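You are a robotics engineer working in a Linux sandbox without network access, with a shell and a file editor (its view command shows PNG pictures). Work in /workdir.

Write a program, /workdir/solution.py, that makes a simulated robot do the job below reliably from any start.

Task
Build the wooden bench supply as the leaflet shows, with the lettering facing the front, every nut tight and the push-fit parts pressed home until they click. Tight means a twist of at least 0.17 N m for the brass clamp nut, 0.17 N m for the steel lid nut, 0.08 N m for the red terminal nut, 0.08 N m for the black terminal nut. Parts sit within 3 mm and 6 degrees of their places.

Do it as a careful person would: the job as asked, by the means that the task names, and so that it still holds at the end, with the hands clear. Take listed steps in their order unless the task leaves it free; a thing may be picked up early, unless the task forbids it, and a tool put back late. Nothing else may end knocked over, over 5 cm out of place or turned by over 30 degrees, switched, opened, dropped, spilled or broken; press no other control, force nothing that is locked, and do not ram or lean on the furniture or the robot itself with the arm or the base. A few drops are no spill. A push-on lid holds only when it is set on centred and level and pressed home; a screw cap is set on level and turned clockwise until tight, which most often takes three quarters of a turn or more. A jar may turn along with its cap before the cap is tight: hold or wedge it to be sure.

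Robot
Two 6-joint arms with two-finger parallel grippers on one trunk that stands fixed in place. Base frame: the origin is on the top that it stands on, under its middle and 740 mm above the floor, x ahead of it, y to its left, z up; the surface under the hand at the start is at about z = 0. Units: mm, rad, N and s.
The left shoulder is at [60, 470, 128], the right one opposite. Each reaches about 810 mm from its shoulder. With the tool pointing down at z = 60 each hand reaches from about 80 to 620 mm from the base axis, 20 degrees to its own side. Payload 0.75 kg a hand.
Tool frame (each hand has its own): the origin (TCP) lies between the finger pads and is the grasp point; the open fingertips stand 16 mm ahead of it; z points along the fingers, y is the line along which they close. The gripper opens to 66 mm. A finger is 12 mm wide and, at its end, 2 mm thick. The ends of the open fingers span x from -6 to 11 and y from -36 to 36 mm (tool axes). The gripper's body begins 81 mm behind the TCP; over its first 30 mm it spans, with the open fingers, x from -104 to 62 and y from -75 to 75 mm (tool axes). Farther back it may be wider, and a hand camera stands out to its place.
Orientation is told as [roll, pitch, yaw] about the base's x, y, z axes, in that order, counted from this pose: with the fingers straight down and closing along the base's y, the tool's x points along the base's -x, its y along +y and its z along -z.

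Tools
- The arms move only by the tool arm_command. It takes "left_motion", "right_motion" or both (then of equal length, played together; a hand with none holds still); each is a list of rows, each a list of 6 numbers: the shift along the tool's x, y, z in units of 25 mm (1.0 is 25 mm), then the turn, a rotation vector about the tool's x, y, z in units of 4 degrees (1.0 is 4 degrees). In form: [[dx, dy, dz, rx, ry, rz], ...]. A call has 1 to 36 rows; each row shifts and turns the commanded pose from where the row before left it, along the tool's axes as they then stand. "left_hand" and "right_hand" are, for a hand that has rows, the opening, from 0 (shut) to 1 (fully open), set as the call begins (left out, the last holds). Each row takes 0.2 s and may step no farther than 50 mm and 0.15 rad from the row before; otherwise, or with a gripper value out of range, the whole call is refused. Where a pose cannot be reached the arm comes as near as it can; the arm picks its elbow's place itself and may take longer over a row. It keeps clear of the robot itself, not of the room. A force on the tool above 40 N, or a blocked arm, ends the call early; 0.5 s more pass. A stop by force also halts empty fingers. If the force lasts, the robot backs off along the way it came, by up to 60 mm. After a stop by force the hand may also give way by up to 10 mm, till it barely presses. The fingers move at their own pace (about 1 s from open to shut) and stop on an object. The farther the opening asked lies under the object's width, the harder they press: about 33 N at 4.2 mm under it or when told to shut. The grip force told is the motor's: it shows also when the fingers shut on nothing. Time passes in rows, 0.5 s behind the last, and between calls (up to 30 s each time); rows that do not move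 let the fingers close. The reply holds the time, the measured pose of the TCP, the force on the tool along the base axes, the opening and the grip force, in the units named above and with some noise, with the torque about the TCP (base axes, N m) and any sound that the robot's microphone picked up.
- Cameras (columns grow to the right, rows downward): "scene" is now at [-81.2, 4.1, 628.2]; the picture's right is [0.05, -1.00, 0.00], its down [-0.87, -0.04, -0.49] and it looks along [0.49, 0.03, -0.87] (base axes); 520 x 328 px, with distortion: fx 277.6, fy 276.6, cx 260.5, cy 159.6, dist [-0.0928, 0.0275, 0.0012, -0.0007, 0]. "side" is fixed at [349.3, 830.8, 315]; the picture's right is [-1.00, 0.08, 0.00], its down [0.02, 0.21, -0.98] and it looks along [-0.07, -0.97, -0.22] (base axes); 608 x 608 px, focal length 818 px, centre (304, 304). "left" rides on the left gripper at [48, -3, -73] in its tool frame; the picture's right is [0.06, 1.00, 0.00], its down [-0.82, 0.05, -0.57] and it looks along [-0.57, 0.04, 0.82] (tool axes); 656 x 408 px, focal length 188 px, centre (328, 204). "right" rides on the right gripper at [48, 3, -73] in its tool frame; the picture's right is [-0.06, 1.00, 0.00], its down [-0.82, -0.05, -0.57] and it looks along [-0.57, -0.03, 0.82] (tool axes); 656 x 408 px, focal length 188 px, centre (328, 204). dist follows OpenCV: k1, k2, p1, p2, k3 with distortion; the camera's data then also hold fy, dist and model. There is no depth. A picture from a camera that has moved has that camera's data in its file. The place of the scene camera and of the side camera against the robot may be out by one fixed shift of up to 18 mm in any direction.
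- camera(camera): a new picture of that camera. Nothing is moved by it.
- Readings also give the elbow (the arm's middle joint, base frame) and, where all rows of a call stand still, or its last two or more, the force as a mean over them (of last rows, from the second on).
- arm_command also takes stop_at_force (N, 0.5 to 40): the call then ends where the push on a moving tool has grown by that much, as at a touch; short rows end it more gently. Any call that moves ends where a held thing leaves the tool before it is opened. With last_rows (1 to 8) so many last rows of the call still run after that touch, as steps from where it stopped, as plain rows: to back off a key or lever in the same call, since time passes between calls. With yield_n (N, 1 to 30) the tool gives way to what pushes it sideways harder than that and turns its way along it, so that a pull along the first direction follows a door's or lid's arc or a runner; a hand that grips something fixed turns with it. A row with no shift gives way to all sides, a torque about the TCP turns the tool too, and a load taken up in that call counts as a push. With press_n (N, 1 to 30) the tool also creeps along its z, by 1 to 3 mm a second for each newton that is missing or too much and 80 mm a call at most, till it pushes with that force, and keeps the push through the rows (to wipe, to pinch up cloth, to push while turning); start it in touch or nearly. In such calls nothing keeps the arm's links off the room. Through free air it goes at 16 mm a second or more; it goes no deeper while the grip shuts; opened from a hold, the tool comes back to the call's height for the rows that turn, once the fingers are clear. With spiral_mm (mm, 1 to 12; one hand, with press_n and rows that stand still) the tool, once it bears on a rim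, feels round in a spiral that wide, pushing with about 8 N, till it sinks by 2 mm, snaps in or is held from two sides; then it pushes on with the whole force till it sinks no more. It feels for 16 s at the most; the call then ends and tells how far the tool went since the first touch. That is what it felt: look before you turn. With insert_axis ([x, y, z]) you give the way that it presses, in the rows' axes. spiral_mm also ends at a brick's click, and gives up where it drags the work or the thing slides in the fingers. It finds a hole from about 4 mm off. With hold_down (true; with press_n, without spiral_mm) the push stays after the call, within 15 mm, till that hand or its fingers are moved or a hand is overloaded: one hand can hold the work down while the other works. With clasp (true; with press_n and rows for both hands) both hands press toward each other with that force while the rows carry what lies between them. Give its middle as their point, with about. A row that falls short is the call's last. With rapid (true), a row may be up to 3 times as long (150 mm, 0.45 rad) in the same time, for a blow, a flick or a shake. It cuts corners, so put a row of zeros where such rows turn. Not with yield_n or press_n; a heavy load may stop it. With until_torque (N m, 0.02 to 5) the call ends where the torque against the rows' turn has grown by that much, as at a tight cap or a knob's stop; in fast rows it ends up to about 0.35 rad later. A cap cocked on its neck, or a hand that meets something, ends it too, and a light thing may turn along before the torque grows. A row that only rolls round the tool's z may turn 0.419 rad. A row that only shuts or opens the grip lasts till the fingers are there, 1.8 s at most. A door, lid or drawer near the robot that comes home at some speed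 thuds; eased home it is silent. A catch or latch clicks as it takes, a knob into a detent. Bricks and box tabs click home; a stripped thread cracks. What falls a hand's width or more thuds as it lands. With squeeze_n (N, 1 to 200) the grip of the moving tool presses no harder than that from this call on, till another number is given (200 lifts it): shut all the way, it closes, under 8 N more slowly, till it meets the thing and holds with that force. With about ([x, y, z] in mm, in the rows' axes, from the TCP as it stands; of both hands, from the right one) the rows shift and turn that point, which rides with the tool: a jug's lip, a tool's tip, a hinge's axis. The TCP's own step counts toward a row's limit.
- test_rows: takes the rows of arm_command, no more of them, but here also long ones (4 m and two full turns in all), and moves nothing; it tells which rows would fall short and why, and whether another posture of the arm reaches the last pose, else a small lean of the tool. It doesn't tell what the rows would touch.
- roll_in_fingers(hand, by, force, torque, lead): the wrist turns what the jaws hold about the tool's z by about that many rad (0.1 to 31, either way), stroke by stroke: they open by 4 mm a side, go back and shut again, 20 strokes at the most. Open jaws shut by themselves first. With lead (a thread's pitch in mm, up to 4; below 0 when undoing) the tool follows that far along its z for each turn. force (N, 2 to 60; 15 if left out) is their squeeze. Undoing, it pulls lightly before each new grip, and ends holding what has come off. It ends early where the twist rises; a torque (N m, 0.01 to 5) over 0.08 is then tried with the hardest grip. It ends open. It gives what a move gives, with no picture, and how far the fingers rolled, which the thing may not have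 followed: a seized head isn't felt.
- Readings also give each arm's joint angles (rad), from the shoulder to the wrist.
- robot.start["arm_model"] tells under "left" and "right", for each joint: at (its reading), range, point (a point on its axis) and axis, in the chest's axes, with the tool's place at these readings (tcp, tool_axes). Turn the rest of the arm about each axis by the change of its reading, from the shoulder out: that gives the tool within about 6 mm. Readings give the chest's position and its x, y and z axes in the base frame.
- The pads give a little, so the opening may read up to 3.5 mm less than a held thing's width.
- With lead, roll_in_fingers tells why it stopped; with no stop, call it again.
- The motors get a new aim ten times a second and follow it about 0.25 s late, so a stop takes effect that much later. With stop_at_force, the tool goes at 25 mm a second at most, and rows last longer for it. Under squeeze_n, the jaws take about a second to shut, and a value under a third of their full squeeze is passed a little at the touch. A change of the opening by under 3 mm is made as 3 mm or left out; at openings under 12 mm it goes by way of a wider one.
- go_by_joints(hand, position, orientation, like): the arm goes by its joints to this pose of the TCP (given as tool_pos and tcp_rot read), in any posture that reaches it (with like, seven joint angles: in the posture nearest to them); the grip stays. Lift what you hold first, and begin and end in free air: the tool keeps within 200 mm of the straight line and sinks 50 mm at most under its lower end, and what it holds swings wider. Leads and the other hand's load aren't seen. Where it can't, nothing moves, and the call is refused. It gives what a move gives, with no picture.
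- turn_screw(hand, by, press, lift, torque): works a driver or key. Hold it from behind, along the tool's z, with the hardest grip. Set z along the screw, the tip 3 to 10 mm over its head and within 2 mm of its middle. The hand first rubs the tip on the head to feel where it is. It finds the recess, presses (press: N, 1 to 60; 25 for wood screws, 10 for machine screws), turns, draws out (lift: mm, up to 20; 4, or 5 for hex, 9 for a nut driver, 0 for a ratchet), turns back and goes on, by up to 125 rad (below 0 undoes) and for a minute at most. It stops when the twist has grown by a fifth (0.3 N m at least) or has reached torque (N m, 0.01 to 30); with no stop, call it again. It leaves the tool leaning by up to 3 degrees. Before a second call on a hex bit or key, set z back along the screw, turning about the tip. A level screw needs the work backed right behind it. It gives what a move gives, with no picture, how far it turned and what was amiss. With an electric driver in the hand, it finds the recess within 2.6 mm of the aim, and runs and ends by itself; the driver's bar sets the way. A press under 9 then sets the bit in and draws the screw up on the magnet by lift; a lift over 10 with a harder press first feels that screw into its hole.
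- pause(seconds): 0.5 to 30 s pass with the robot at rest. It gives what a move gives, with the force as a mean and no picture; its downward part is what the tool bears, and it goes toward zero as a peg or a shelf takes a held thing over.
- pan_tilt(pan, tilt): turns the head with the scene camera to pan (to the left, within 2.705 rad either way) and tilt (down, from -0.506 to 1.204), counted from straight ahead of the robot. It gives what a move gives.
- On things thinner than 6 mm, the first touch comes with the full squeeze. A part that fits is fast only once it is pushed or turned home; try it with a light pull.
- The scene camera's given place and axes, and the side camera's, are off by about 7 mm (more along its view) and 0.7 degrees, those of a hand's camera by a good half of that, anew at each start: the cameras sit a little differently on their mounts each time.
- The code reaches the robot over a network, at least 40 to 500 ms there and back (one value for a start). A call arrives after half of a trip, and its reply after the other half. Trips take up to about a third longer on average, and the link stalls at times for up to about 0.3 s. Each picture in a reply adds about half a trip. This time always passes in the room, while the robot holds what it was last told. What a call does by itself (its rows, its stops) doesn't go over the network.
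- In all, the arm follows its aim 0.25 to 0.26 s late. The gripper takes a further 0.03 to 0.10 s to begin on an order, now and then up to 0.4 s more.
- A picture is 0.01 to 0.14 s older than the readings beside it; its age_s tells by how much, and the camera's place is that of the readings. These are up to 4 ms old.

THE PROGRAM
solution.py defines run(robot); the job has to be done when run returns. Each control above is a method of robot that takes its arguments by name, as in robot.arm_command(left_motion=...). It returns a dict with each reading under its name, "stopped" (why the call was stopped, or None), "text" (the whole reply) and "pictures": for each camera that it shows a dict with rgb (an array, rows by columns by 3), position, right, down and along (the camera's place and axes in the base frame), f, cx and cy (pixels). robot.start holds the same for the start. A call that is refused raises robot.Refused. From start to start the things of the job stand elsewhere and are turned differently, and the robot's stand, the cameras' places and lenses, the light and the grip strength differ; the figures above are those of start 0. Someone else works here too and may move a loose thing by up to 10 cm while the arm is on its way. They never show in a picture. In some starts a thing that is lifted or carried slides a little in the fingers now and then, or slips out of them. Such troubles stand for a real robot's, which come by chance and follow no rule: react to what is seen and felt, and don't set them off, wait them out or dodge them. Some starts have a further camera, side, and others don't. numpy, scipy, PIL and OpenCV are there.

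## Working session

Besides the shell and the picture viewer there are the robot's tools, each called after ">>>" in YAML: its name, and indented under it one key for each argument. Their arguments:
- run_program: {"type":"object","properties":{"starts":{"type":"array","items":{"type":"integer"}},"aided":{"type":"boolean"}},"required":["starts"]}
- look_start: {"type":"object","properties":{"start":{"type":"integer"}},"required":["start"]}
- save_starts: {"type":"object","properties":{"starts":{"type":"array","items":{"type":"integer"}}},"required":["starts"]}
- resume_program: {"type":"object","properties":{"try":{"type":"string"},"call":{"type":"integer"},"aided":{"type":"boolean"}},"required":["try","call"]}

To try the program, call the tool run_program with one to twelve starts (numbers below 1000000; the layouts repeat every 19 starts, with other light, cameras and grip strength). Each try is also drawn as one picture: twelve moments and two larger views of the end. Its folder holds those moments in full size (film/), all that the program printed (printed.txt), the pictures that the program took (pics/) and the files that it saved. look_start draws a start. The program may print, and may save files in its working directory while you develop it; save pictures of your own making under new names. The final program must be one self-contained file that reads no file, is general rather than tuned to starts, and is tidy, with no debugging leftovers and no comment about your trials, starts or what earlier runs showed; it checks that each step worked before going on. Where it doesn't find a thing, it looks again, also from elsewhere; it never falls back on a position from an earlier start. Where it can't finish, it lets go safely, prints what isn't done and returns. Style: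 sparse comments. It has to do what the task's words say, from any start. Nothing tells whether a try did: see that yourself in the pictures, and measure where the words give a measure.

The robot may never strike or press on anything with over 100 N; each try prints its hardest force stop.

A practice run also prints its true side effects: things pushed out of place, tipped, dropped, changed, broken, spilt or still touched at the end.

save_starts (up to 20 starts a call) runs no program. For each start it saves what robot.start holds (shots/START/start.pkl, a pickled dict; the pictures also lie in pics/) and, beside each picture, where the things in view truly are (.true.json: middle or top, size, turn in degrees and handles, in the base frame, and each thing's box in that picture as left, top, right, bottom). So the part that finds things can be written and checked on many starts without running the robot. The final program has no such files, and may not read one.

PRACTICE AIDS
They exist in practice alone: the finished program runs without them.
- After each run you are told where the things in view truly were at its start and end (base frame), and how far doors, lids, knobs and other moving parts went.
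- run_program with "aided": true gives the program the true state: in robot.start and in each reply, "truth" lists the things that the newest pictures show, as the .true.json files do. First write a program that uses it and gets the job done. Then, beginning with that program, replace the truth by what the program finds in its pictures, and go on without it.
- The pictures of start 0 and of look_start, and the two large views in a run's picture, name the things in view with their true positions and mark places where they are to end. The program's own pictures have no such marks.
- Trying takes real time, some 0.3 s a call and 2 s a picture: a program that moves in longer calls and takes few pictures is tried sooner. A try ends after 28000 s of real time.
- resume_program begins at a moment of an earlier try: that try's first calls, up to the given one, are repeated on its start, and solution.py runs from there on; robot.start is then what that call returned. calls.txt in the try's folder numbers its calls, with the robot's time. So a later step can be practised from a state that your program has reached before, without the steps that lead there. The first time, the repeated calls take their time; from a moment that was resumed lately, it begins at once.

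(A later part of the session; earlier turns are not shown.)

```bash
cd /workdir && cat src/a_base.py src/g_arm.py
```

```text
"""Builds the wooden bench supply with two arms, guided by the hand cameras."""
import copy
import functools
import itertools

import cv2
import numpy as np
from scipy.optimize import least_squares
from scipy.spatial.transform import Rotation

DEG = np.pi / 180
X, Y, Z = np.eye(3)
DOWN = np.diag([-1.0, 1.0, -1.0])
norm = np.linalg.norm


def unit(v):
    return np.asarray(v, float) / max(norm(v), 1e-9)


def rot(v):
    return cv2.Rodrigues(np.asarray(v, float))[0]


def rotvec(R):
    return Rotation.from_matrix(R[:3, :3]).as_rotvec()


def frame(p=(0, 0, 0), R=None):
    T = np.eye(4)
    T[:3, 3] = p
    if R is not None:
        T[:3, :3] = R[:3, :3]
    return T


def spin(axis, degrees):
    return frame(R=rot(np.asarray(axis, float) * degrees * DEG))


def shift(x=0.0, y=0.0, z=0.0):
    return frame((x, y, z))


def inv(T):
    return frame(-T[:3, :3].T @ T[:3, 3], T[:3, :3].T)


def apply(T, points):
    return np.asarray(points, float) @ T[:3, :3].T + T[:3, 3]


def nudge(T, d):
    """Shifts and turns a pose about its own origin, in the outer frame's axes."""
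    return frame(T[:3, 3] + d[:3], rot(d[3:]) @ T[:3, :3])


def gap6(A, B):
    """The nudge that takes pose A to pose B."""
    return np.r_[B[:3, 3] - A[:3, 3], rotvec(B[:3, :3] @ A[:3, :3].T)]


def raised(T, mm):
    return shift(z=mm) @ T


def wrap(a, period=360.0):
    return (a + period / 2) % period - period / 2


def heading(v):
    return np.arctan2(v[1], v[0]) / DEG


def tilt_of(v, axis=Z):
    return np.arccos(np.clip(unit(v) @ unit(axis), -1, 1)) / DEG


def lean(a, b):
    """The least rotation that takes direction a to direction b."""
    return rot(unit(np.cross(a, b)) * tilt_of(a, b) * DEG)
# ---------------------------------------------------------------- driving an arm

STIFFNESS = 200000.0


class Trouble(Exception):
    """A step did not work out."""


class Link:
    """The robot and its newest readings."""

    def __init__(self, robot):
        self.robot, self.reply, self.clicks = robot, robot.start, 0

    def call(self, control, **arguments):
        try:
            self.reply = getattr(self.robot, control)(**arguments)
        except self.robot.Refused as error:
            raise Trouble(f'{control} was refused: {error}')
        self.clicks += 'click' in self.reply['text']
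        return self.reply

    def picture(self, camera):
        return self.robot.camera(camera=camera)['pictures'][camera]


class Arm:
    """One arm. Its poses are true ones: the readings plus the calibrated joint offsets."""

    def __init__(self, link, hand):
        self.link, self.hand = link, hand
        self.offsets, self.mount, self.gains = np.zeros(6), np.eye(4), np.ones(3)
        self.camera = inv(self.read_pose()) @ View(link.reply['pictures'][hand]).pose
        self.aim, self.held, self.hold, self.width = self.reading(), None, None, 0.0
        self.drags = []

    def get(self, name):
        return np.array(self.link.reply[f'{self.hand}_{name}'])

    def read_pose(self):
        return frame(self.get('tool_pos'), Rotation.from_euler('xyz', self.get('tcp_rot')).as_matrix() @ DOWN)

    def reading(self):
        q = joints(self.hand, self.read_pose())
        return np.delete(self.get('joint angles'), 2) if q is None else q

    @property
    def q(self):
        return self.reading() + self.offsets

    @property
    def pose(self):
        return forward(self.hand, self.q)

    @property
    def gap(self):
        return self.width if self.held else float(self.get('finger_gap'))

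    def friction(self, q):
        """How far each motor's aim must lead before the joint follows; at the shoulder it grows with the load."""
        reach = UPPER * np.sin(q[1] + CRANK) + FORE / 2 * np.sin(q[1] + q[2])
        return np.array([4.0, 2.8 + 0.024 * abs(reach), 4.0, 2.0, 1.5, 4.0]) / 1000

    def solve(self, T):
        if slack(self.hand, T) < -0.2:
            raise Trouble(f'the {self.hand} arm cannot reach {T[:3, 3].round()}')
        return joints(self.hand, T)

    def send(self, rows, aim, **options):
        """One call of the arm; tells whether nothing stopped it, and raises Trouble if the held part is gone."""
        stopped = self.link.call('arm_command', **{f'{self.hand}_motion': np.array(rows).tolist()}, **options)['stopped']
        self.aim = self.reading() if stopped else aim
        if self.held and self.get('finger_gap') < max(0.8 * self.width - 3, 0.5):
            part, self.held = self.held, None
            part.lose()
            raise Trouble(f'the {part.name} slipped out of the fingers')
        return not stopped

    def play(self, aims, **options):
        """Sends the motors through some joint aims, one row each; tells whether nothing stopped them."""
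        aims = np.clip(aims, JOINT_LOW + 0.01, JOINT_HIGH - 0.01)
        aims = [q for a, b in zip([self.aim, *aims], aims) for q in self.leg(a, b, 48.0, 0.145)]
        for k in range(0, len(aims), 36):
            chain = [self.aim, *aims[k:k + 36]]
            poses = [forward(self.hand, q) for q in chain]
            steps = [inv(A) @ B for A, B in zip(poses, poses[1:])]
            if not self.send([[*(D[:3, 3] / 25), *(rotvec(D) / (4 * DEG))] for D in steps], chain[-1], **options):
                return False
        return True

    def follow(self, path, free=True, **options):
        """Takes the joints along a path, with each aim ahead by the joint's friction."""
        last, lead, aims = self.q, self.aim - self.reading(), []
        way, friction = np.zeros(6), self.friction(path[-1])
        for q in path:
            moves = np.abs(q - last) > 0.0005 + 0.1 * friction
            way, last = np.where(moves, np.sign(q - last), way), np.where(moves, q, last)
            aims.append(last - self.offsets + np.where(way == 0, lead, way * friction))
        done = self.play(aims + aims[-1:], **options)
        if done and free:
            lead = self.aim - self.reading()
            self.aim -= np.where(way == 0, lead - np.clip(lead, -friction, friction), 0.8 * (lead - way * friction))
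        return done

    def leg(self, start, goal, mm, rad):
        """Joint angles from start to goal, in steps that shift and turn the tool by no more than this."""
        count, excess = 1, 1.0
        while excess >= 1:
            count = int(np.ceil(count * excess))
            path = np.linspace(start, goal, count + 1)
            frames = [forward(self.hand, q) for q in path]
            steps = np.array([gap6(A, B) for A, B in zip(frames, frames[1:])])
            excess = max(norm(steps[:, :3], axis=1).max() / mm, norm(steps[:, 3:], axis=1).max() / rad,
                         np.abs(path[1] - path[0]).max() / (1.2 * rad)) + 1e-6
        return list(path[1:])

    def joint_path(self, poses, pace):
        goals = [self.solve(T) for T in poses]
        return [q for a, b in zip([self.q, *goals], goals) for q in self.leg(a, b, pace, 0.12)]

    def move(self, *poses, pace=36.0, **options):
        """Goes through some poses, resting at each so that no corner is cut."""
        goals, path = [self.solve(T) for T in poses], []
        for a, b in zip([self.q, *goals], goals):
            path += [a, a][:len(path)] + self.leg(a, b, pace, 0.12)
        return self.follow(path, **options)

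    def line(self, T, pace=8.0, **options):
        start = self.pose
        way = gap6(start, T)
        count = int(max(norm(way[:3]) / pace, norm(way[3:]) / 0.1)) + 1
        return self.follow([self.solve(nudge(start, way * (k + 1) / count)) for k in range(count)], **options)

    def settle(self, T, within=0.9):
        for _ in range(4):
            if norm(gap6(self.pose @ shift(z=12), T @ shift(z=12))[:3]) > within:
                self.follow([self.solve(T)])

    def fine_step(self, T, point):
        """The step of the shoulder and the wrist that brings a point of the tool and its heading to pose T."""
        spot, q, which = shift(*point), self.q, [1, 3, 4, 5]
        for _ in range(2):
            here, J = forward(self.hand, q), jacobian(self.hand, q)[:, which]
            J = np.r_[J[:3] + np.cross(J[3:].T, here[:3, :3] @ point).T, J[5:]]
            q[which] += np.linalg.solve(J, gap6(here @ spot, T @ spot)[[0, 1, 2, 5]])
        return q - self.q, -1 / J[2, 0]

    def close_in(self, T, point=(0, 0, 12), above=0.0, within=0.4, tries=6):
        """Comes down to some height over a pose, on the arc along which the shoulder alone reaches it."""
        q = self.solve(T)
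        per_mm = self.fine_step(T, point)[1] * np.eye(6)[1]
        for _ in range(3):
            self.follow(self.leg(self.q, q - per_mm * (above + 5), 4.0, 0.1))
            if np.abs(self.fine_step(T, point)[0][3:5]).max() < 0.015:
                break
        for k in range(tries):
            step = self.fine_step(T, point)[0] - per_mm * above
            aside, high = 215 * norm(step[3:5]), step[1] / per_mm[1]
            if aside < within * (1 + 0.1 * k) and -1.2 < high < 0.8:
                break
            step[1] *= not -1.2 < high < 0.8
            self.follow([self.q + step])
        return 215 * norm(self.fine_step(T, point)[0][3:5])

    def dip(self, mm, newtons=0.0, wiggle=0.0, gap=None):
        """Lowers the tool by the shoulder alone, and on by what makes it push, while the wrist circles and twists by some mm."""
        J = jacobian(self.hand, self.q)
        lever = -J[2, 1]
        step = np.eye(6)[1] * (mm / lever + newtons * lever / STIFFNESS)
        path = [self.q + step * k for k in np.linspace(0, 1, min(int(abs(step[1] * lever) / 2), 6) + 2)[1:]]
        for k in range(1, 28 * (wiggle > 0)):
            size = wiggle * min(k / 14, 1, (27 - k) / 3)
            aside = np.linalg.solve(J[:2, 3:5], size * np.array([np.cos(k * 0.9), np.sin(k * 0.9)]))
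            path.append(self.q + step + np.r_[0, 0, 0, aside, 0.02 * size * np.sin(k * 1.3)])
        if gap is None:
            return self.follow(path, free=False)
        return self.follow([self.q] + path, free=False, **{f'{self.hand}_hand': gap / 66})

    def relax(self):
        """Takes back whatever the motors push with."""
        rest = 0.3 * self.friction(self.q)
        self.play([self.reading() + np.clip(self.aim - self.reading(), -rest, rest)] * 2)

    def roll(self, to, pace=0.4, gap=None, still=0, **options):
        """Sets the grip, then turns the last joint alone to a clockwise angle; tells whether nothing stopped it."""
        way = to - SIDE[self.hand] * self.aim[5]
        count = min(int(abs(way) / pace) + 1, 32)
        rows = [[0, 0, 0, 0, 0, way / count / (4 * DEG)]] * count
        rows += [[0] * 6] * still
        if gap is not None:
            rows, options[f'{self.hand}_hand'] = [[0] * 6] * 2 + rows, gap / 66
        return self.send(rows, np.r_[self.aim[:5], SIDE[self.hand] * to], **options)

    @property
    def rolled(self):
        return SIDE[self.hand] * self.reading()[5]

    @property
    def twist(self):
        """The clockwise torque that the last joint gives."""
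        return -self.get('wrist_torque') @ self.read_pose()[:3, 2]

    def grip(self, gap, **options):
        self.play([self.aim], **{f'{self.hand}_hand': float(np.clip(gap / 66, 0, 1))}, **options)
        return float(self.get('finger_gap'))

    def look(self):
        view = View(self.link.picture(self.hand), self.gains)
        view.arm, view.gap = self, round(self.gap * 2) / 2
        view.reading = joints(self.hand, view.pose @ inv(self.camera))
        return self.locate(view)

    def locate(self, view):
        """Places a view by the present calibration and marks the fingers in it."""
        view.tool = forward(self.hand, view.reading + self.offsets)
        view.pose = view.tool @ self.mount @ self.camera
        view.hide([(fingers(view.gap), view.tool)])
        return view
```

```bash
cd /workdir && cat src/l_hands.py src/m_seat.py src/n_job.py
```

```text
# ---------------------------------------------------------------- handling parts

SURVEY = [(150, 60, 0), (300, 60, 0), (430, 60, 0), (430, 220, 0), (430, 380, 0), (290, 380, 0), (290, 220, 0),
          (150, 220, 0), (200, 330, 90), (160, 160, 150)]
SLIDES = [(0, 3, 0), (0, 7, 0), (0, -4, 0), (4, 0, 0), (-4, 0, 0), (0, 1, 10), (0, 1, -10), (0, 2, 22), (0, 2, -22)]


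class Hands:
    """Looking at parts, taking them and letting them go."""

    def __init__(self, robot):
        self.link, self.world = Link(robot), World()
        self.arms = [Arm(self.link, hand) for hand in SIDE]
        self.planner = Planner(self.world, self.arms)

    def other(self, arm):
        return self.arms[1 - self.arms.index(arm)]

    def go(self, arm, goal):
        other = self.other(arm)
        if not arm.move(*self.world.route(arm, goal, [(fingers(round(other.gap)), other.pose), (gripper_body(), other.pose)])):
            raise Trouble(f'the {arm.hand} arm was stopped on its way')

    def park(self, arm):
        if norm(gap6(arm.pose, home(arm.hand))[:3]) > 30:
            self.go(arm, home(arm.hand))

    def views_from(self, arm, places):
        """Views from high over some (x, y, yaw)."""
        views = []
        self.park(self.other(arm))
        arm.grip(66)
        for x, y, yaw in places:
            T = within_reach(arm.hand, tool((x, y, 165), yaw, -10))
            if slack(arm.hand, T) > 0 and self.world.room(arm, T, self.world.placed()) > MARGIN:
                self.go(arm, T)
                views.append(arm.look())
        return views

    def survey(self):
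        return [view for arm in self.arms for s in [SIDE[arm.hand]]
                for view in self.views_from(arm, [(x, -s * y, s * yaw) for x, y, yaw in SURVEY])]

    def find(self, part):
        """Looks for a part near where it was last, then all over the table."""
        if part.last_seen is not None:
            x, y = apply(part.last_seen, part.shape.middle)[:2]
            arm = self.arms[int(y < 0)]
            places = [(np.clip(x + dx, 130, 440), np.clip(y + dy, -400, 400), 0) for dx, dy in ((-60, 70), (-60, -70), (50, -70), (50, 70), (0, 0))]
            Finder(self.world, self.views_from(arm, places), (x - 190, x + 190, y - 190, y + 190)).find(part)
        if part.local is None:
            Finder(self.world, self.survey()).find(part)
        if part.local is None:
            raise Trouble(f'the {part.name} was not found')

    def look_around(self, arm, T, rise, count=1):
        """Views from beside a working pose, and a last one from straight above it."""
        views, obstacles = [], self.world.placed()
        flat = lean(T[:3, 2], -Z) @ T[:3, :3]
        for more, aside in itertools.product((15, 45, 80), ((-40, 45), (-40, -45), (-55, 0), (-25, 70), (-25, -70), (55, 0))):
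            eye = frame(T[:3, 3] + flat[:, :2] @ aside + Z * (rise + more), T)
            if len(views) < count and slack(arm.hand, eye) > 0 and self.world.room(arm, eye, obstacles) > MARGIN:
                self.go(arm, eye)
                views.append(arm.look())
        self.go(arm, within_reach(arm.hand, raised(T, rise)))
        return views + [arm.look()]

    def fit(self, thing, views, prior, anchor, guess=None, spans=(8, 4, 2)):
        others = self.world.near(apply(anchor, thing.shape.middle), thing.shape.radius + 80, thing)
        return Fit(thing.shape, views, anchor if guess is None else guess, prior, others, spans, anchor)

    def measure(self, part, views):
        """Refines the poses of a loose part and its neighbours; tells whether it is still there."""
        finder = Finder(self.world, views)
        for neighbour in self.world.loose(part, 35.0):
            score, T = finder.judge(neighbour, neighbour.pose)
            if score > FOUND:
                neighbour.pose = T
        score, T = finder.polish(part, *finder.judge(part, part.pose))
        if score > 0.8 * FOUND:
            part.pose = T
        return score > 0.8 * FOUND

    def track(self, host, views, mm=3.0, search=True):
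        """Moves the case, with all that is on it, to where the views show it, and above all one of its members."""
        case, work = self.world.case, self.world.work()
        others = self.world.near(case.middle, 200, case, *self.world.members[0])
        level = shift(*case.pose[:2, 3]) @ spin(Z, heading(case.pose[:3, 0]))
        fit = Fit(work, views, case.pose, belief((mm, mm, 1.5), (0.5, 0.5, mm / 1.5)), others, (6, 3, 2), level, 3.5)
        pivot = shift(*views[-1].tool[:3, 3])
        for reach, turn in ((7, 7), (16, 14), (28, 22)):
            if fit.score > 0.3 or not search:
                break
            guesses = [shift(*rot(Z * k * np.pi / 3) @ X * reach) @ level for k in range(6)]
            guesses += [pivot @ spin(Z, turn * k) @ inv(pivot) @ level for k in SIDES]
            prior = belief((20, 20, 1.5), (0.5, 0.5, 15))
            fit = max(fit, *(Fit(work, views, g, prior, others, (16, 10, 6, 3, 2), spacing=4) for g in guesses), key=lambda f: f.score)
        if fit.score > 0.2:
            case.pose = fit.pose
        elif search:
            raise Trouble('the case is not where it was')
        if host is not case:
            case.pose = self.fit(host, views, belief(0.8, 0.4), host.pose, spans=(3, 2)).pose @ inv(host.local)
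        return fit

    def clear_height(self, arm, part, T):
        """How far above a working pose the open hand is clear of everything."""
        top, obstacles = part.top - apply(T, (0, 0, 16.5))[2], self.world.placed()
        return next((h for h in top + np.arange(20, 80, 10) if self.world.room(arm, raised(T, h), obstacles) > 7), top + 80)

    def approach(self, arm, part, grip):
        """Brings the open hand over a grip and returns the views on the way."""
        self.park(self.other(arm))
        arm.grip(66)
        T = part.pose @ grip.pose
        return self.look_around(arm, T, self.clear_height(arm, part, T))

    def fetch(self, part, arm, grip):
        """Lifts a loose part; tells whether it lay as it should for this grip."""
        cost = self.planner.pick_cost(part, grip)
        if not self.measure(part, self.approach(arm, part, grip)):
            part.lose()
            return False
        if self.planner.pick_cost(part, grip) > cost + 2 or reach_cost(arm.hand, part.pose @ grip.pose) == np.inf:
            return False
        self.pick(arm, part, grip)
        arm.line(raised(arm.pose, 25), 5.0)
        self.check_hold(arm, arm.look())
        return True

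    def pick(self, arm, part, grip):
        T = part.pose @ grip.pose
        arm.grip(grip.opening)
        arm.line(raised(T, max(part.top - apply(T, (0, 0, 16.5))[2] + 5, 9)), 6.0)
        arm.line(raised(T, 8), 4.0)
        arm.close_in(T, within=0.6, tries=7)
        self.clasp(arm, part, grip)

    def clasp(self, arm, part, grip):
        """Shuts the fingers, which centre the part between them."""
        gap = arm.grip(0)
        if not max(grip.width - 4.5, 0.5) < gap < grip.width + 2.5:
            arm.grip(grip.opening)
            raise Trouble(f'the {part.name} did not come between the fingers')
        arm.held, arm.width, arm.hold = part, grip.width, grip
        part.attach(arm)
        point = apply(part.local, grip.point)
        squared = frame(point * (1, 0, 1), lean(part.local[:3, :3] @ grip.pose[:3, 1], Y))
        part.local = squared @ shift(*-point) @ part.local

    def check_hold(self, arm, view):
        """Refines how a part lies in the fingers, where it may have slid."""
        part, prior = arm.held, belief((1.5, 0.25, 1.0), (0.6, 2.5, 0.6), view.tool)
        fit = Fit(part.shape, [view], view.tool @ part.local, prior)
        slides = [view.tool @ shift(x, 0, 12 + z) @ spin(Y, turn) @ shift(z=-12) @ part.local for x, z, turn in SLIDES]
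        other = max((Fit(part.shape, [view], T, prior) for T in slides), key=lambda f: f.score)
        fit = other if other.score > 1.15 * fit.score + 0.02 else fit
        part.local = inv(view.tool) @ fit.pose
        view.hide([(fingers(view.gap), view.tool), (part.shape, fit.pose)])
        return fit

    def release(self, arm, parent=None, spare=9):
        part = arm.held
        arm.relax()
        part.attach(parent)
        arm.held = None
        arm.grip(arm.width + spare)

    def put_down(self, arm, Q):
        part = arm.held
        self.go(arm, raised(Q @ inv(part.local), 30))
        self.check_hold(arm, arm.look())
        T = Q @ inv(part.local)
        arm.line(raised(T, 10), 4.0)
        arm.close_in(T, apply(part.local, part.shape.middle), 2.0, 1.5, 3)
        arm.dip(5, 2)
        self.release(arm)
        part.pose = part.nearest_rest(part.pose)
        arm.line(raised(arm.pose, 30), 6.0)

    def hand_over(self, giver, given, taken, H):
        part, taker = giver.held, self.other(giver)
        self.go(giver, H @ inv(part.local))
        self.check_hold(giver, giver.look())
        taker.grip(taken.opening)
        self.go(taker, backed(part.pose @ taken.pose, 50))
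        P, hand = part.pose, [(fingers(round(giver.gap)), giver.pose)]
        for back in (20, 0):
            view = taker.look()
            fit = max((Fit(part.shape, [view], shift(*d) @ P, belief(3, 1.5), hand, anchor=P)
                       for d in 4 * np.array([0 * X, X, -X, Y, -Y, Z, -Z])), key=lambda f: f.score)
            P = fit.pose
            taker.line(backed(P @ taken.pose, back), 4.0)
        taker.settle(P @ taken.pose)
        held = part.local
        part.pose = P
        try:
            self.clasp(taker, part, taken)
        except Trouble:
            part.local = held
            taker.line(backed(taker.pose, 50), 6.0)
            raise
        giver.held = None
        giver.relax()
        giver.grip(given.opening)
        giver.line(backed(giver.pose, 50), 6.0)
        self.park(giver)
        self.check_hold(taker, taker.look())

    def take(self, part):
        """Gets a part into a hand with a grip that can seat it, by way of the other hand or the table if need be."""
        planner = self.planner
        for _ in range(8):
            if part.local is None:
                self.find(part)
            blockers = self.world.covers(part)
            direct = not blockers and planner.direct(part)[1]
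            if direct:
                if self.fetch(part, *direct):
                    return
                continue
            passing = not blockers and part.low and planner.handover(part)[1]
            if passing:
                if self.fetch(part, *passing[:2]):
                    return self.hand_over(*passing)
                continue
            moved, plan = part, not blockers and part.rests and planner.closer(part)[1]
            for blocker in blockers or self.world.loose(part, 40.0):
                if not plan and blocker.rests:
                    moved, plan = blocker, planner.aside(blocker)[1]
            if not plan:
                part.lose()
                raise Trouble(f'no grip was found for the {part.name}')
            if self.fetch(moved, *plan[:2]):
                self.put_down(plan[0], plan[2])
        raise Trouble(f'the {part.name} could not be taken')

    def slide_case(self):
        """Draws the case closer if its nuts would be out of easy reach."""
        case, plan = self.world.case, self.planner.case_move()
        if plan:
            arm, grip, goal = plan
            self.track(case, self.approach(arm, case, grip))
            self.pick(arm, case, grip)
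            arm.line(goal @ inv(case.local), 3.0, free=False)
            self.release(arm)
            arm.line(raised(arm.pose, 50), 6.0)
            arm.grip(66)
            self.track(case, [arm.look()], 5.0)
# ---------------------------------------------------------------- seating and fixing parts

PROBES = [(0, 0), (0, 0), (1.5, 0), (-1.5, 0), (0, 1.5), (0, -1.5)]
PITCH, STROKES = 1.0, 30


class Assembly(Hands):
    """Bringing a held part onto its seat and fixing it there."""

    def observe(self, arm):
        view = arm.look()
        self.check_hold(arm, view)
        self.track(arm.held.host, [view], 1.5, search=False)

    @staticmethod
    def seat_pose(arm):
        """The tool's pose at which the held part sits on its seat."""
        return arm.held.seated @ inv(arm.held.local)

    def present(self, arm):
        part = arm.held
        self.park(self.other(arm))
        part.turn, = self.planner.seating(arm, part, arm.hold)[1] or (part.turn,)
        views = self.look_around(arm, self.seat_pose(arm), part.entry + 16)
        for view in views:
            self.check_hold(arm, view)
        self.track(part.host, views)

    def engage(self, arm):
        """Feels the held part into the mouth of its seat."""
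        part = arm.held
        inside = part.entry - part.lead
        for probe in PROBES:
            if part.height > part.entry + 12:
                arm.line(raised(self.seat_pose(arm), part.entry + 9), 4.0)
            arm.close_in(shift(*probe, part.entry) @ self.seat_pose(arm), part.local[:3, 3], 3.0, 0.6, 4)
            for newtons, wiggle in ((2, 0), (4, 0), (5, 1.2), (7, 2.2)):
                arm.dip(np.clip(part.height - inside, 1, 9), newtons, wiggle)
                if part.height < inside:
                    break
            self.observe(arm)
            if part.height < inside:
                return
            arm.dip(-5)
        raise Trouble(f'the {part.name} would not go in')

    def lower(self, arm):
        """Takes an engaged part down its guide, and eases it on where it sticks."""
        part, stalls = arm.held, iter(((2, 0), (5, 1.2), (8, 2)))
        while part.height > part.drop + 7:
            before = part.height
            arm.line(raised(self.seat_pose(arm), max(before - 10, part.drop + 4)), 3.0, free=False)
            if before - part.height < 3:
                effort = next(stalls, None)
                if effort is None:
                    return
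                arm.dip(5, *effort)
        for effort in ((2, 0), (5, 0), (6, 1.2), (9, 2)):
            if part.height > part.drop + 1.0:
                arm.dip(min(part.height - part.drop, 5), *effort)

    def push(self, arm, part, travel):
        """Pushes harder and harder until the part clicks."""
        clicks = self.link.clicks
        for newtons, wiggle in ((5, 0), (10, 0), (15, 0.7), (22, 0), (28, 0), (34, 0), (40, 0), (46, 0), (52, 0)):
            if self.link.clicks > clicks or arm.get('ft_force')[2] > 32:
                break
            if not arm.dip(np.clip(travel(), 0, 2 if newtons > 5 else 8), newtons, wiggle):
                break
        part.fast |= self.link.clicks > clicks

    def insert(self, arm):
        part, clicks = arm.held, self.link.clicks
        self.present(arm)
        self.engage(arm)
        part.fast = self.link.clicks > clicks
        if part.way == 'screw':
            return self.screw(arm, part)
        if part.way == 'set':
            self.lower(arm)
        elif not part.fast:
            self.push(arm, part, lambda: part.height)
        self.release(arm, part.host)
        part.pose = raised(part.seated, 0 if part.fast or part.drop else max(part.height, 0))
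        arm.line(raised(arm.pose, 30), 6.0)

    def press(self, part):
        """Presses a part down with the fingertips."""
        options = [(g.cost + reach_cost(arm.hand, part.pose @ g.pose), arm, g) for arm in self.arms for g in press_grips(part)]
        plan = cheapest(options, lambda arm, g: self.planner.crowding(part, part.pose, g, g.width))[1]
        if plan:
            arm, grip = plan
            self.track(part.host, self.approach(arm, part, grip))
            arm.grip(grip.width)
            arm.line(raised(part.pose @ grip.pose, 8), 6.0)
            arm.close_in(part.pose @ grip.pose, within=0.8, tries=3)
            bottom = (part.seated @ grip.pose)[2, 3] - 3.5
            if part.way == 'push':
                self.push(arm, part, lambda: arm.pose[2, 3] - bottom)
            else:
                for newtons in (0, 2, 5, 10):
                    arm.dip(np.clip(arm.pose[2, 3] - bottom, 0, 6), newtons)
            arm.relax()
            arm.line(raised(arm.pose, 30), 6.0)

    def inspect(self, arm, part):
        """Sees how a part lies on its host; returns its misfit."""
        arm.grip(66)
        views = [arm.look()]
        self.track(part.host, views, 2.0, search=False)
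        prior = belief((1.5, 1.5, 3), (2, 2, 0.1 if part.turns is ANY_TURN else 2))
        guesses = [raised(part.seated, z) for z in {0, 3, 7, round(part.height)}]
        fit = max((self.fit(part, views, prior, g, spans=(6, 3, 2)) for g in guesses), key=lambda f: f.score)
        part.pose = fit.pose
        return fit

    def nut_height(self, arm, nut):
        """Looks at a nut that stands free on its stud."""
        view = arm.look()
        self.track(nut.host, [view], 2.0)
        guesses = [raised(nut.pose, dz) for dz in (0, 2, -2)]
        fits = [self.fit(nut, [view], belief((0.4, 0.4, 2.5), 0.3), nut.pose, g, (4, 2)) for g in guesses]
        nut.pose = max(fits, key=lambda f: f.score).pose
        height = nut.height
        nut.pose = raised(nut.seated, max(height, 0))
        return height

    def screw(self, arm, nut):
        """Runs an engaged nut down stroke by stroke, until it twice resists on its seat."""
        height, grip, resisted = nut.height, arm.hold, 0
        askew = gap6(inv(grip.pose), nut.local)
        centred = norm(askew[:2]) < 1.3 and tilt_of(nut.pose[:3, 2], -arm.pose[:3, 2]) < 4
        for _ in range(STROKES):
            start = arm.rolled
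            tight = centred and self.stroke(arm, nut, height)
            height -= PITCH * (arm.rolled - start) / (2 * np.pi)
            nut.attach(nut.host, raised(nut.seat, max(height, 0)))
            arm.held, centred = None, True
            arm.relax()
            arm.roll(-ROLL, gap=grip.width + 8)
            height = self.nut_height(arm, nut)
            resisted = resisted + 1 if tight and height < 1.2 else 0
            if resisted == 2:
                nut.fast = True
                return arm.line(raised(arm.pose, 30), 6.0)
            self.regrip(arm, nut, grip)
        raise Trouble(f'the {nut.name} did not come tight')

    def regrip(self, arm, nut, grip):
        T = nut.pose @ grip.pose
        T = T @ spin(Z, heading(T[:3, :3].T @ arm.pose[:3, 0]))
        if norm(gap6(arm.pose @ shift(z=12), T @ shift(z=12))[:3] * (1, 1, 0.5)) > 0.9 or tilt_of(T[:3, 2], arm.pose[:3, 2]) > 2:
            arm.close_in(T, within=0.5, tries=3)
        arm.held = nut
        nut.attach(arm)

    def stroke(self, arm, nut, height):
        """Turns a nut, slowly where it may meet its seat; tells whether it bore its torque with a margin."""
        quick = min(arm.rolled + (height - 0.9) / PITCH * 2 * np.pi, ROLL)
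        arm.dip(0.5, 5, gap=0)
        free = arm.roll(max(quick, arm.rolled + 0.1), 0.2, still=2, until_torque=0.12)
        if free and height > 1.5:
            arm.drags.append(arm.twist)
        drag = np.median(arm.drags or [0.11])
        while arm.rolled < ROLL - 0.35 and nut.misfit(nut.pose)[0] < 3:
            if (not free or arm.twist > drag + 0.07) and self.tighten(arm, nut, drag):
                return True
            free = arm.roll(min(arm.rolled + 1, ROLL), 0.06, until_torque=0.07)
        return False

    @staticmethod
    def tighten(arm, nut, drag):
        """Turns on in small steps while the twist beyond the wrist's own drag is short of the nut's torque."""
        arm.dip(0, 6)
        aim, most = arm.rolled + 0.02, 0.0
        for _ in range(5):
            aim += 0.04
            arm.roll(aim, 0.04, still=3)
            most = max(most, arm.twist - drag)
            if most > 1.2 * nut.torque + 0.05:
                break
        return most > nut.torque
# ---------------------------------------------------------------- the job


class Job(Assembly):
    def prepare(self):
        world = self.world
        world.case.pose, views = calibrate(self.link, self.arms, world.case.shape)
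        views += self.survey()
        for arm in self.arms:
            own = [view for view in views if view.arm is arm]
            gains = white_balance(own)
            arm.gains = arm.gains * gains
            for view in own:
                view.balance(gains)
        ELBOW_OUT['right'] = max(ELBOW_OUT['right'], wall_distance(views) - 560)
        world.add_fixture('leaflet', leaflet_solids(Mosaic(views, 0)))
        Finder(world, views).find_all()

    def install(self, part):
        self.take(part)
        arm = part.parent
        self.insert(arm)
        if part.way == 'push' and not part.fast:
            self.inspect(arm, part)
            self.press(part)
        self.inspect(arm, part)
        part.attach(part.host, part.seat @ spin(Z, part.turn))
        part.done = True
```

```bash
cd /workdir && cat src/i_kit.py src/j_world.py src/j_zfind.py
```

```text
# ---------------------------------------------------------------- the parts and their places

ROUND = [rot(Z * a * DEG) @ Y for a in range(0, 180, 15)]
ANY_TURN = range(0, 360, 15)
UPRIGHT, ON_SIDE, UPSIDE_DOWN = np.eye(4), spin(X, 90), spin(X, 180)


class Thing:
    """A shape with a pose that rides on a parent: another thing, an arm, or none for the table.

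    rests: the ways in which it may lie, the usual one first; racked: where the rack may hold it.
    A pinch is (point, closing axes, width).
    """

    def __init__(self, name, solids, pinches=(), rests=(UPRIGHT,), racked=None, rolls=False):
        self.name, self.shape = name, Shape(solids, matt=name == 'transformer')
        self.pinches, self.rests, self.racked, self.rolls = pinches, [self.grounded(T) for T in rests], racked, rolls
        self.parent, self.local, self.last_seen = None, None, None
        self.way, self.turns, self.done = 'set', (0,), False

    @property
    def pose(self):
        return self.local if self.parent is None else self.parent.pose @ self.local

    @pose.setter
    def pose(self, T):
        self.local = T if self.parent is None else inv(self.parent.pose) @ T

    @property
    def middle(self):
        return apply(self.pose, self.shape.middle)

    @property
    def top(self):
        return apply(self.pose, self.shape.corners)[:, 2].max()

    def grounded(self, T):
        """The pose of like tilt in which the thing lies on the table, over the origin."""
        return shift(*-apply(T, self.shape.middle)[:2], -apply(T, self.shape.corners)[:, 2].min()) @ T

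    def nearest_rest(self, T):
        """The pose on the table that is most like T."""
        ups = [rest[2, :3] for rest in self.rests] + [T[2, :3] * (1, 1, 0)] * int(self.rolls and abs(T[2, 2]) < 0.7)
        R = lean(T[:3, :3] @ min(ups, key=lambda up: tilt_of(up, T[2, :3])), Z) @ T[:3, :3]
        return shift(*apply(T, self.shape.middle)[:2]) @ self.grounded(frame(R=R))

    def looks_round(self, T):
        return self.turns is ANY_TURN and abs(T[2, 2]) > 0.9

    def attach(self, parent, local=None):
        self.local = (self.pose if parent is None else inv(parent.pose) @ self.pose) if local is None else local
        self.parent = parent

    def lose(self):
        self.last_seen = self.pose
        self.parent, self.local = None, None


class Part(Thing):
    """A part with its seat on a host.

    way: how it is fixed; entry: how far above the seat it first meets the host; lead: how much deeper it is surely in;
    turns: the turns that fit; drop: how far above the seat the fingers must let go;
    low: pinches that leave its top free for the other hand; spare: pinches that only serve to carry it.
    """

    def __init__(self, name, solids, host, seat, way, entry, lead, pinches, turns=(0,), low=(), spare=(),
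                 torque=0.0, drop=0.0, **more):
        super().__init__(name, solids, pinches, **more)
        self.host, self.seat, self.way, self.entry, self.lead = host, shift(*seat), way, entry, lead
        self.turns, self.turn, self.low, self.spare, self.torque, self.drop = turns, 0, low, spare, torque, drop
        self.fast = False

    @property
    def seated(self):
        return self.host.pose @ self.seat @ spin(Z, self.turn)

    @property
    def height(self):
        return (inv(self.seated) @ self.pose)[2, 3]

    def misfit(self, T):
        """How far a pose is beside the seat, above it, and turned from it in degrees."""
        D = inv(self.seated) @ T
        turned = 0 if self.turns is ANY_TURN else min(abs(wrap(heading(D[:3, 0]) + self.turn - a)) for a in self.turns)
        return norm(D[:2, 3]), D[2, 3], max(tilt_of(D[:3, 2]), turned)


def round_part(name, solids, host, seat, way, entry, lead, height, **more):
    width = 2 * max(norm(s.low[:, :2], axis=1).mean() for s in solids) - 0.2
    return Part(name, solids, host, seat, way, entry, lead, [((0, 0, height), ROUND, width)], ANY_TURN,
                rests=(UPRIGHT, ON_SIDE, UPSIDE_DOWN), rolls=True, **more)


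def panel(name, colour, case, y, slot, **more):
    return Part(name, [box(-69.5, 69.5, -1.5, 1.5, 0, 60, colour)], case, (0, y, 12), 'set', 60, 5,
                [((x, 0, 50), [Y], 3) for x in (0, -20, 20)], low=[((x, 0, 48), [Y], 3) for x in (-45, 45)],
                rests=(), racked=shift(0, slot, 6), **more)


def kit():
    """The case and its parts, in the leaflet's order."""
    case = Thing('case', case_solids(), [((70.5 * k, y, 62), [X], 9) for y in (0, -30, 25) for k in SIDES])
    board = Part('board', board_solids(), case, (0, -36, 22.6), 'set', 6, 3, [((0, -11, 8), [X], 9.6), ((0, -11, 10), [Y], 15.4)])
    lid = Part('lid', lid_solids(), case, (0, 0, 76), 'set', 20, 5, [((x, 34.5, 22), [Y], 11.5) for x in (0, -10, 10)])
    parts = [
        round_part('transformer', transformer_solids(), case, (0, 42, 13), 'set', 44, 5, 20),
        round_part('disc', disc_solids(), case, (0, 42, 43), 'set', 14, 4, 3, drop=3.5, racked=shift(-28, -209, 16)),
        round_part('brass nut', nut_solids(11.65, 4.3, 16, BRASS), case, (0, 42, 47), 'screw', 10, 2.5, 10.5, torque=0.17),
        board,
        Part('heat sink', sink_solids(), board, (24, 0, 0), 'push', 5, 1.5, [((0, 2, 23), [X], 32)],
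             low=[((0, 1, 6), [X], 32)], spare=[((0, 3, 15), [Z], 30)], rests=[spin(X, 103), spin(X, -90)]),
        Part('capacitor', capacitor_solids(), board, (-22, 0, 0), 'push', 5, 1.5, [((0, 0, 23), ROUND, 22)],
             low=[((0, 0, 6), ROUND, 22)], rests=[ON_SIDE], rolls=True),
        panel('back panel', BLACK, case, 79, 45, turns=(0, 180)),
        panel('front panel', CREAM, case, -79, 0),
        lid,
        *(round_part('lid nut', nut_solids(10.68, 4, 15, STEEL), lid, (54 * k, 62, 0), 'screw', 16.3, 2.5, 10, torque=0.17)
          for k in SIDES),
        Part('outlet', plug_solids((11.8, 8, 8), (9.9, 6, 12), BLUE), lid, (8, -12, 0), 'push', 12, 4,
             [((0, 0, 6), [Y], 16), ((0, 0, 6), [X], 23.6)], (0, 180), spare=[((0, 3, -2), [Z], 20)],
             rests=[spin(X, 79), UPRIGHT, UPSIDE_DOWN]),
        Part('voltmeter', voltmeter_solids(), lid, (-35.65, -12, 0), 'push', 14, 4, [((0, 0, 6), [Y], 29.8), ((0, 0, 6), [X], 48.6)],
             rests=[UPRIGHT, spin(X, 82), spin(X, -82), UPSIDE_DOWN]),
        Part('switch', switch_solids(), lid, (43.85, -12, 0), 'push', 12, 4, [((0, 0, 6), [Y], 22), ((0, 0, 6), [X], 16)],
             spare=[((3, 0, -1), [Z], 22)], rests=[spin(Y, -82), UPRIGHT, spin(Y, 82)]),
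        round_part('red nut', nut_solids(8.1, 0.1, 13, RED), lid, (-48, -58, 3.8), 'screw', 10, 2.5, 9, torque=0.08),
        round_part('black nut', nut_solids(8.1, 0.1, 13, BLACK), lid, (-8, -58, 3.8), 'screw', 10, 2.5, 9, torque=0.08),
        round_part('knob', [rod(0, 0, 10.85, 0, 17, WHITE)], lid, (44, -58, 2), 'push', 11.5, 2.5, 11)]
    return case, parts
# ---------------------------------------------------------------- clearance and paths

MARGIN = 14.0


@functools.lru_cache(None)
def hand_points(gap):
    """Points on the gripper, and the berth that each one needs."""
    points = np.r_[fingers(gap).skin(3.0), gripper_body().skin(9.0)]
    return points, 0.4 + 0.04 * (16.5 - points[:, 2])


class World:
    """What is known of the things on the table."""

    def __init__(self):
        self.case, self.parts = kit()
        self.rack, self.stand = Thing('rack', rack_solids()), Thing('stand', stand_solids())
        self.stand.pose = np.eye(4)
        self.things = [self.case, *self.parts, self.rack, self.stand]
        self.members = (), self.case.shape

    def part(self, name):
        return next(part for part in self.parts if part.name == name)

    def work(self):
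        """The case with all that is fixed to it, as one shape."""
        members = tuple(p for p in self.parts if p.done)
        if members != self.members[0]:
            solids = [s.moved(inv(self.case.pose) @ t.pose) for t in (self.case, *members) for s in t.shape.solids]
            self.members = members, Shape(solids)
        return self.members[1]

    def add_fixture(self, name, solids):
        self.things.append(Thing(name, solids))
        self.things[-1].pose = np.eye(4)

    def placed(self, *without):
        """(shape, pose) of every thing whose place is known and that no hand holds."""
        return [(t.shape, t.pose) for t in self.things
                if t.local is not None and t not in without and not isinstance(t.parent, Arm)]

    def near(self, point, reach, *without):
        return [(s, T) for s, T in self.placed(*without) if norm(apply(T, s.middle) - point) < s.radius + reach]

    def loose(self, near, reach):
        """The other parts that lie about within reach of a thing, the nearest first."""
        gaps = [(p.shape.distance(apply(inv(p.pose) @ near.pose, near.shape.skin(5.0)), reach).min(), p)
                for p in self.parts if p is not near and p.local is not None and p.parent is None]
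        return [p for gap, p in sorted(gaps, key=lambda g: g[0]) if gap < reach]

    @staticmethod
    def rise(thing, T, shape, P):
        """How far a thing must rise from pose T to lie on top of a shape at pose P."""
        points = apply(T, thing.shape.skin(5.0))
        sky = points.mean(0) + 3000 * Z
        depth = shape.cast(apply(inv(P), sky), (points - sky) @ P[:3, :3])[0]
        return 3000 * (1 - np.percentile(np.minimum(depth, 1), 4))

    def support(self, thing, T):
        others = self.near(apply(T, thing.shape.middle), thing.shape.radius, thing)
        return max((self.rise(thing, T, shape, P) for shape, P in others), default=0.0)

    def covers(self, part):
        """The loose parts that lie on a part."""
        return [p for p in self.loose(part, 8.0)
                if p.middle[2] > part.middle[2] + 2 and self.rise(part, part.pose, p.shape, p.pose) > 0]

    @staticmethod
    def rooms(points, berth, obstacles):
        """The spare room between some points and the table and each obstacle."""
        middle = (points.min(0) + points.max(0)) / 2
        reach = norm(points - middle, axis=1).max() + 28
        return np.array([(points[:, 2] - berth).min()] + [
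            (shape.distance(apply(inv(T), points), 28.0) - berth).min()
            for shape, T in obstacles if norm(apply(T, shape.middle) - middle) < reach + shape.radius])

    def hand_rooms(self, T, gap, obstacles, held=None):
        points, berth = hand_points(round(gap))
        if held:
            skin = apply(held.local, held.shape.skin(5.0))
            points, berth = np.r_[points, skin], np.r_[berth, np.full(len(skin), 2.0)]
        return self.rooms(apply(T, points), berth, obstacles)

    def room(self, arm, T, obstacles):
        return self.hand_rooms(T, arm.gap, obstacles, arm.held).min()

    def route(self, arm, goal, more=()):
        """Poses that lead an arm to the goal clear of everything; near the ends it may be as close as they are."""
        obstacles, start = [*self.placed(), *more], arm.pose
        ends = [(T[:3, 3], self.room(arm, T, obstacles)) for T in (start, goal)]
        best, most = [], -np.inf
        for rise in (None, 0, 35, 70, 110, 160):
            level = max(start[2, 3], goal[2, 3]) + (rise or 0)
            via = [] if rise is None else [within_reach(arm.hand, raised(T, level - T[2, 3]))
                                           for T in (start, goal) if level > T[2, 3] + 1]
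            if all(slack(arm.hand, T) > -0.1 for T in via):
                spare = np.inf
                for T in (forward(arm.hand, q) for q in arm.joint_path(via + [goal], 14.0)):
                    needed = min(MARGIN, *(r - 1.5 + 0.5 * norm(T[:2, 3] - p[:2]) for p, r in ends))
                    spare = min(spare, self.room(arm, T, obstacles) - needed)
                    if spare < min(most, 0):
                        break
                if spare > most:
                    best, most = via, spare
                if spare >= 0:
                    break
        return best + [goal]
# ---------------------------------------------------------------- finding things

FOUND = 0.3


def best(options):
    return max(options, key=lambda option: option[0])


class Finder:
    """Finds things in calibrated views, given what the world already knows."""

    def __init__(self, world, views, area=AREA):
        self.world, self.views, self.area = world, views, area
        self.mosaics, self.masked = {}, views

    def mask(self, *without):
        """Leaves the known things out of the search, but for those on which others may lie."""
        self.mosaics, self.masked = {}, [copy.copy(view) for view in self.views]
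        for view in self.masked:
            view.hide([(fingers(view.gap), view.tool), *self.world.placed(*without)])

    def mosaic(self, level):
        if level not in self.mosaics:
            self.mosaics[level] = Mosaic(self.masked, level, self.area)
        return self.mosaics[level]

    def judge(self, thing, guess, mm=6.0, tilt=3.0):
        """Fits a thing near a guessed pose; returns a score and the pose."""
        middle = apply(guess, thing.shape.middle)
        views = nearest_views(self.views, middle, 0.7 * thing.shape.radius, 4)
        if not views:
            return 0.0, guess
        others = self.world.near(middle, thing.shape.radius + 60, thing)
        prior = belief((mm, mm, 2), (tilt, tilt, 0.1 if thing.looks_round(guess) else 10))
        span = int(np.clip(1.1 * mm * views[0].f / norm(views[0].pose[:3, 3] - middle), 6, 10))
        fit = Fit(thing.shape, views, guess, prior, others, (span, span // 2, 2), spacing=max(1.5, thing.shape.radius / 30))
        inside, around = colour_match(views, thing.shape, fit.pose, others)
        return (fit.score + inside) / 2 * around, fit.pose

    def settle(self, thing, T, turns=(0,), steps=(0 * Z,)):
        """The best fit among poses like T that are turned and shifted, lying on the table or on what is there."""
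        middle = apply(T, thing.shape.middle)
        guesses = [shift(*middle + step) @ spin(Z, turn) @ shift(*-middle) @ T for turn in turns for step in steps]
        return best(self.judge(thing, raised(guess, z)) for guess in guesses for z in {0.0, self.world.support(thing, guess)})

    def polish(self, thing, score, T):
        """Looks for a better fit close to a rough one."""
        if not thing.rests or tilt_of(thing.nearest_rest(T)[2, :3], T[2, :3]) > 40:
            return best([(score, T), *(self.judge(thing, shift(*d) @ T) for d in 3 * np.array([X, -X, Y, -Y]))])
        if not thing.looks_round(T):
            turns = (12, -12, 90, -90, 180) if thing.shape.radius < 35 else (4, -4, 180)
            score, T = best([(score, T), self.settle(thing, thing.nearest_rest(T), turns)])
        return best([(score, T), self.settle(thing, thing.nearest_rest(T), (0,), 3 * np.array([X, -X, Y, -Y]))])

    def candidates(self, thing, rests, floor=0):
        """Some (score, pose) at which a thing may lie."""
        found = []
        if thing.racked is not None and self.world.rack.local is not None:
            score, T = self.judge(thing, self.world.rack.pose @ thing.racked)
            found.append((1.3 * score, T))
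        for rest in rests:
            yaws = (0,) if thing.looks_round(rest) else range(0, 360, 6 if thing.shape.radius > 45 else 15)
            level = floor + min(round(apply(rest, thing.shape.middle)[2] / 6) * 6, 12)
            spots = self.mosaic(level).search(thing.shape, rest, yaws, 9 if len(yaws) == 1 else 4)
            found += [self.settle(thing, T, (0, 180)[:len(yaws)]) for score, T in spots if score > 0.3 * spots[0][0]]
        return found

    def assign(self, options):
        """Gives each thing the best of its (score, thing, pose) that no likelier one claims."""
        taken = []
        for score, thing, T in sorted(options, key=lambda o: -o[0]):
            middle = apply(T, thing.shape.middle)
            if score > 0.6 * FOUND and thing not in taken and all(norm((middle - t.middle)[:2]) > 16 for t in taken):
                score, T = self.polish(thing, score, T)
                if score > FOUND:
                    thing.attach(None, T)
                    taken.append(thing)

    def find_all(self):
        """Finds whatever is still missing in the way it usually lies, the large things first."""
        world = self.world
        for things in ([world.rack], *([p for p in world.parts if p.shape.radius > r] for r in (100, 50, 28, 0))):
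            things = [t for t in things if t.local is None]
            if things:
                self.mask(world.rack)
                self.assign([(score, t, T) for t in things for score, T in self.candidates(t, t.rests[:1])])

    def find(self, part):
        """Finds a part that may lie in any way, on the table or on the work."""
        self.mask(self.world.rack)
        found = self.candidates(part, part.rests)
        if part.last_seen is not None:
            found += [self.judge(part, part.last_seen)]
            found += [self.judge(part, raised(part.seated, z)) for z in np.arange(0, part.entry + 1, 4)]
        if max((score for score, _ in found), default=0) < 1.5 * FOUND:
            self.mosaics, self.masked = {}, self.views
            found += self.candidates(part, part.rests, 76 if self.world.part('lid').done else 18)
        self.assign([(score, part, T) for score, T in found])
```

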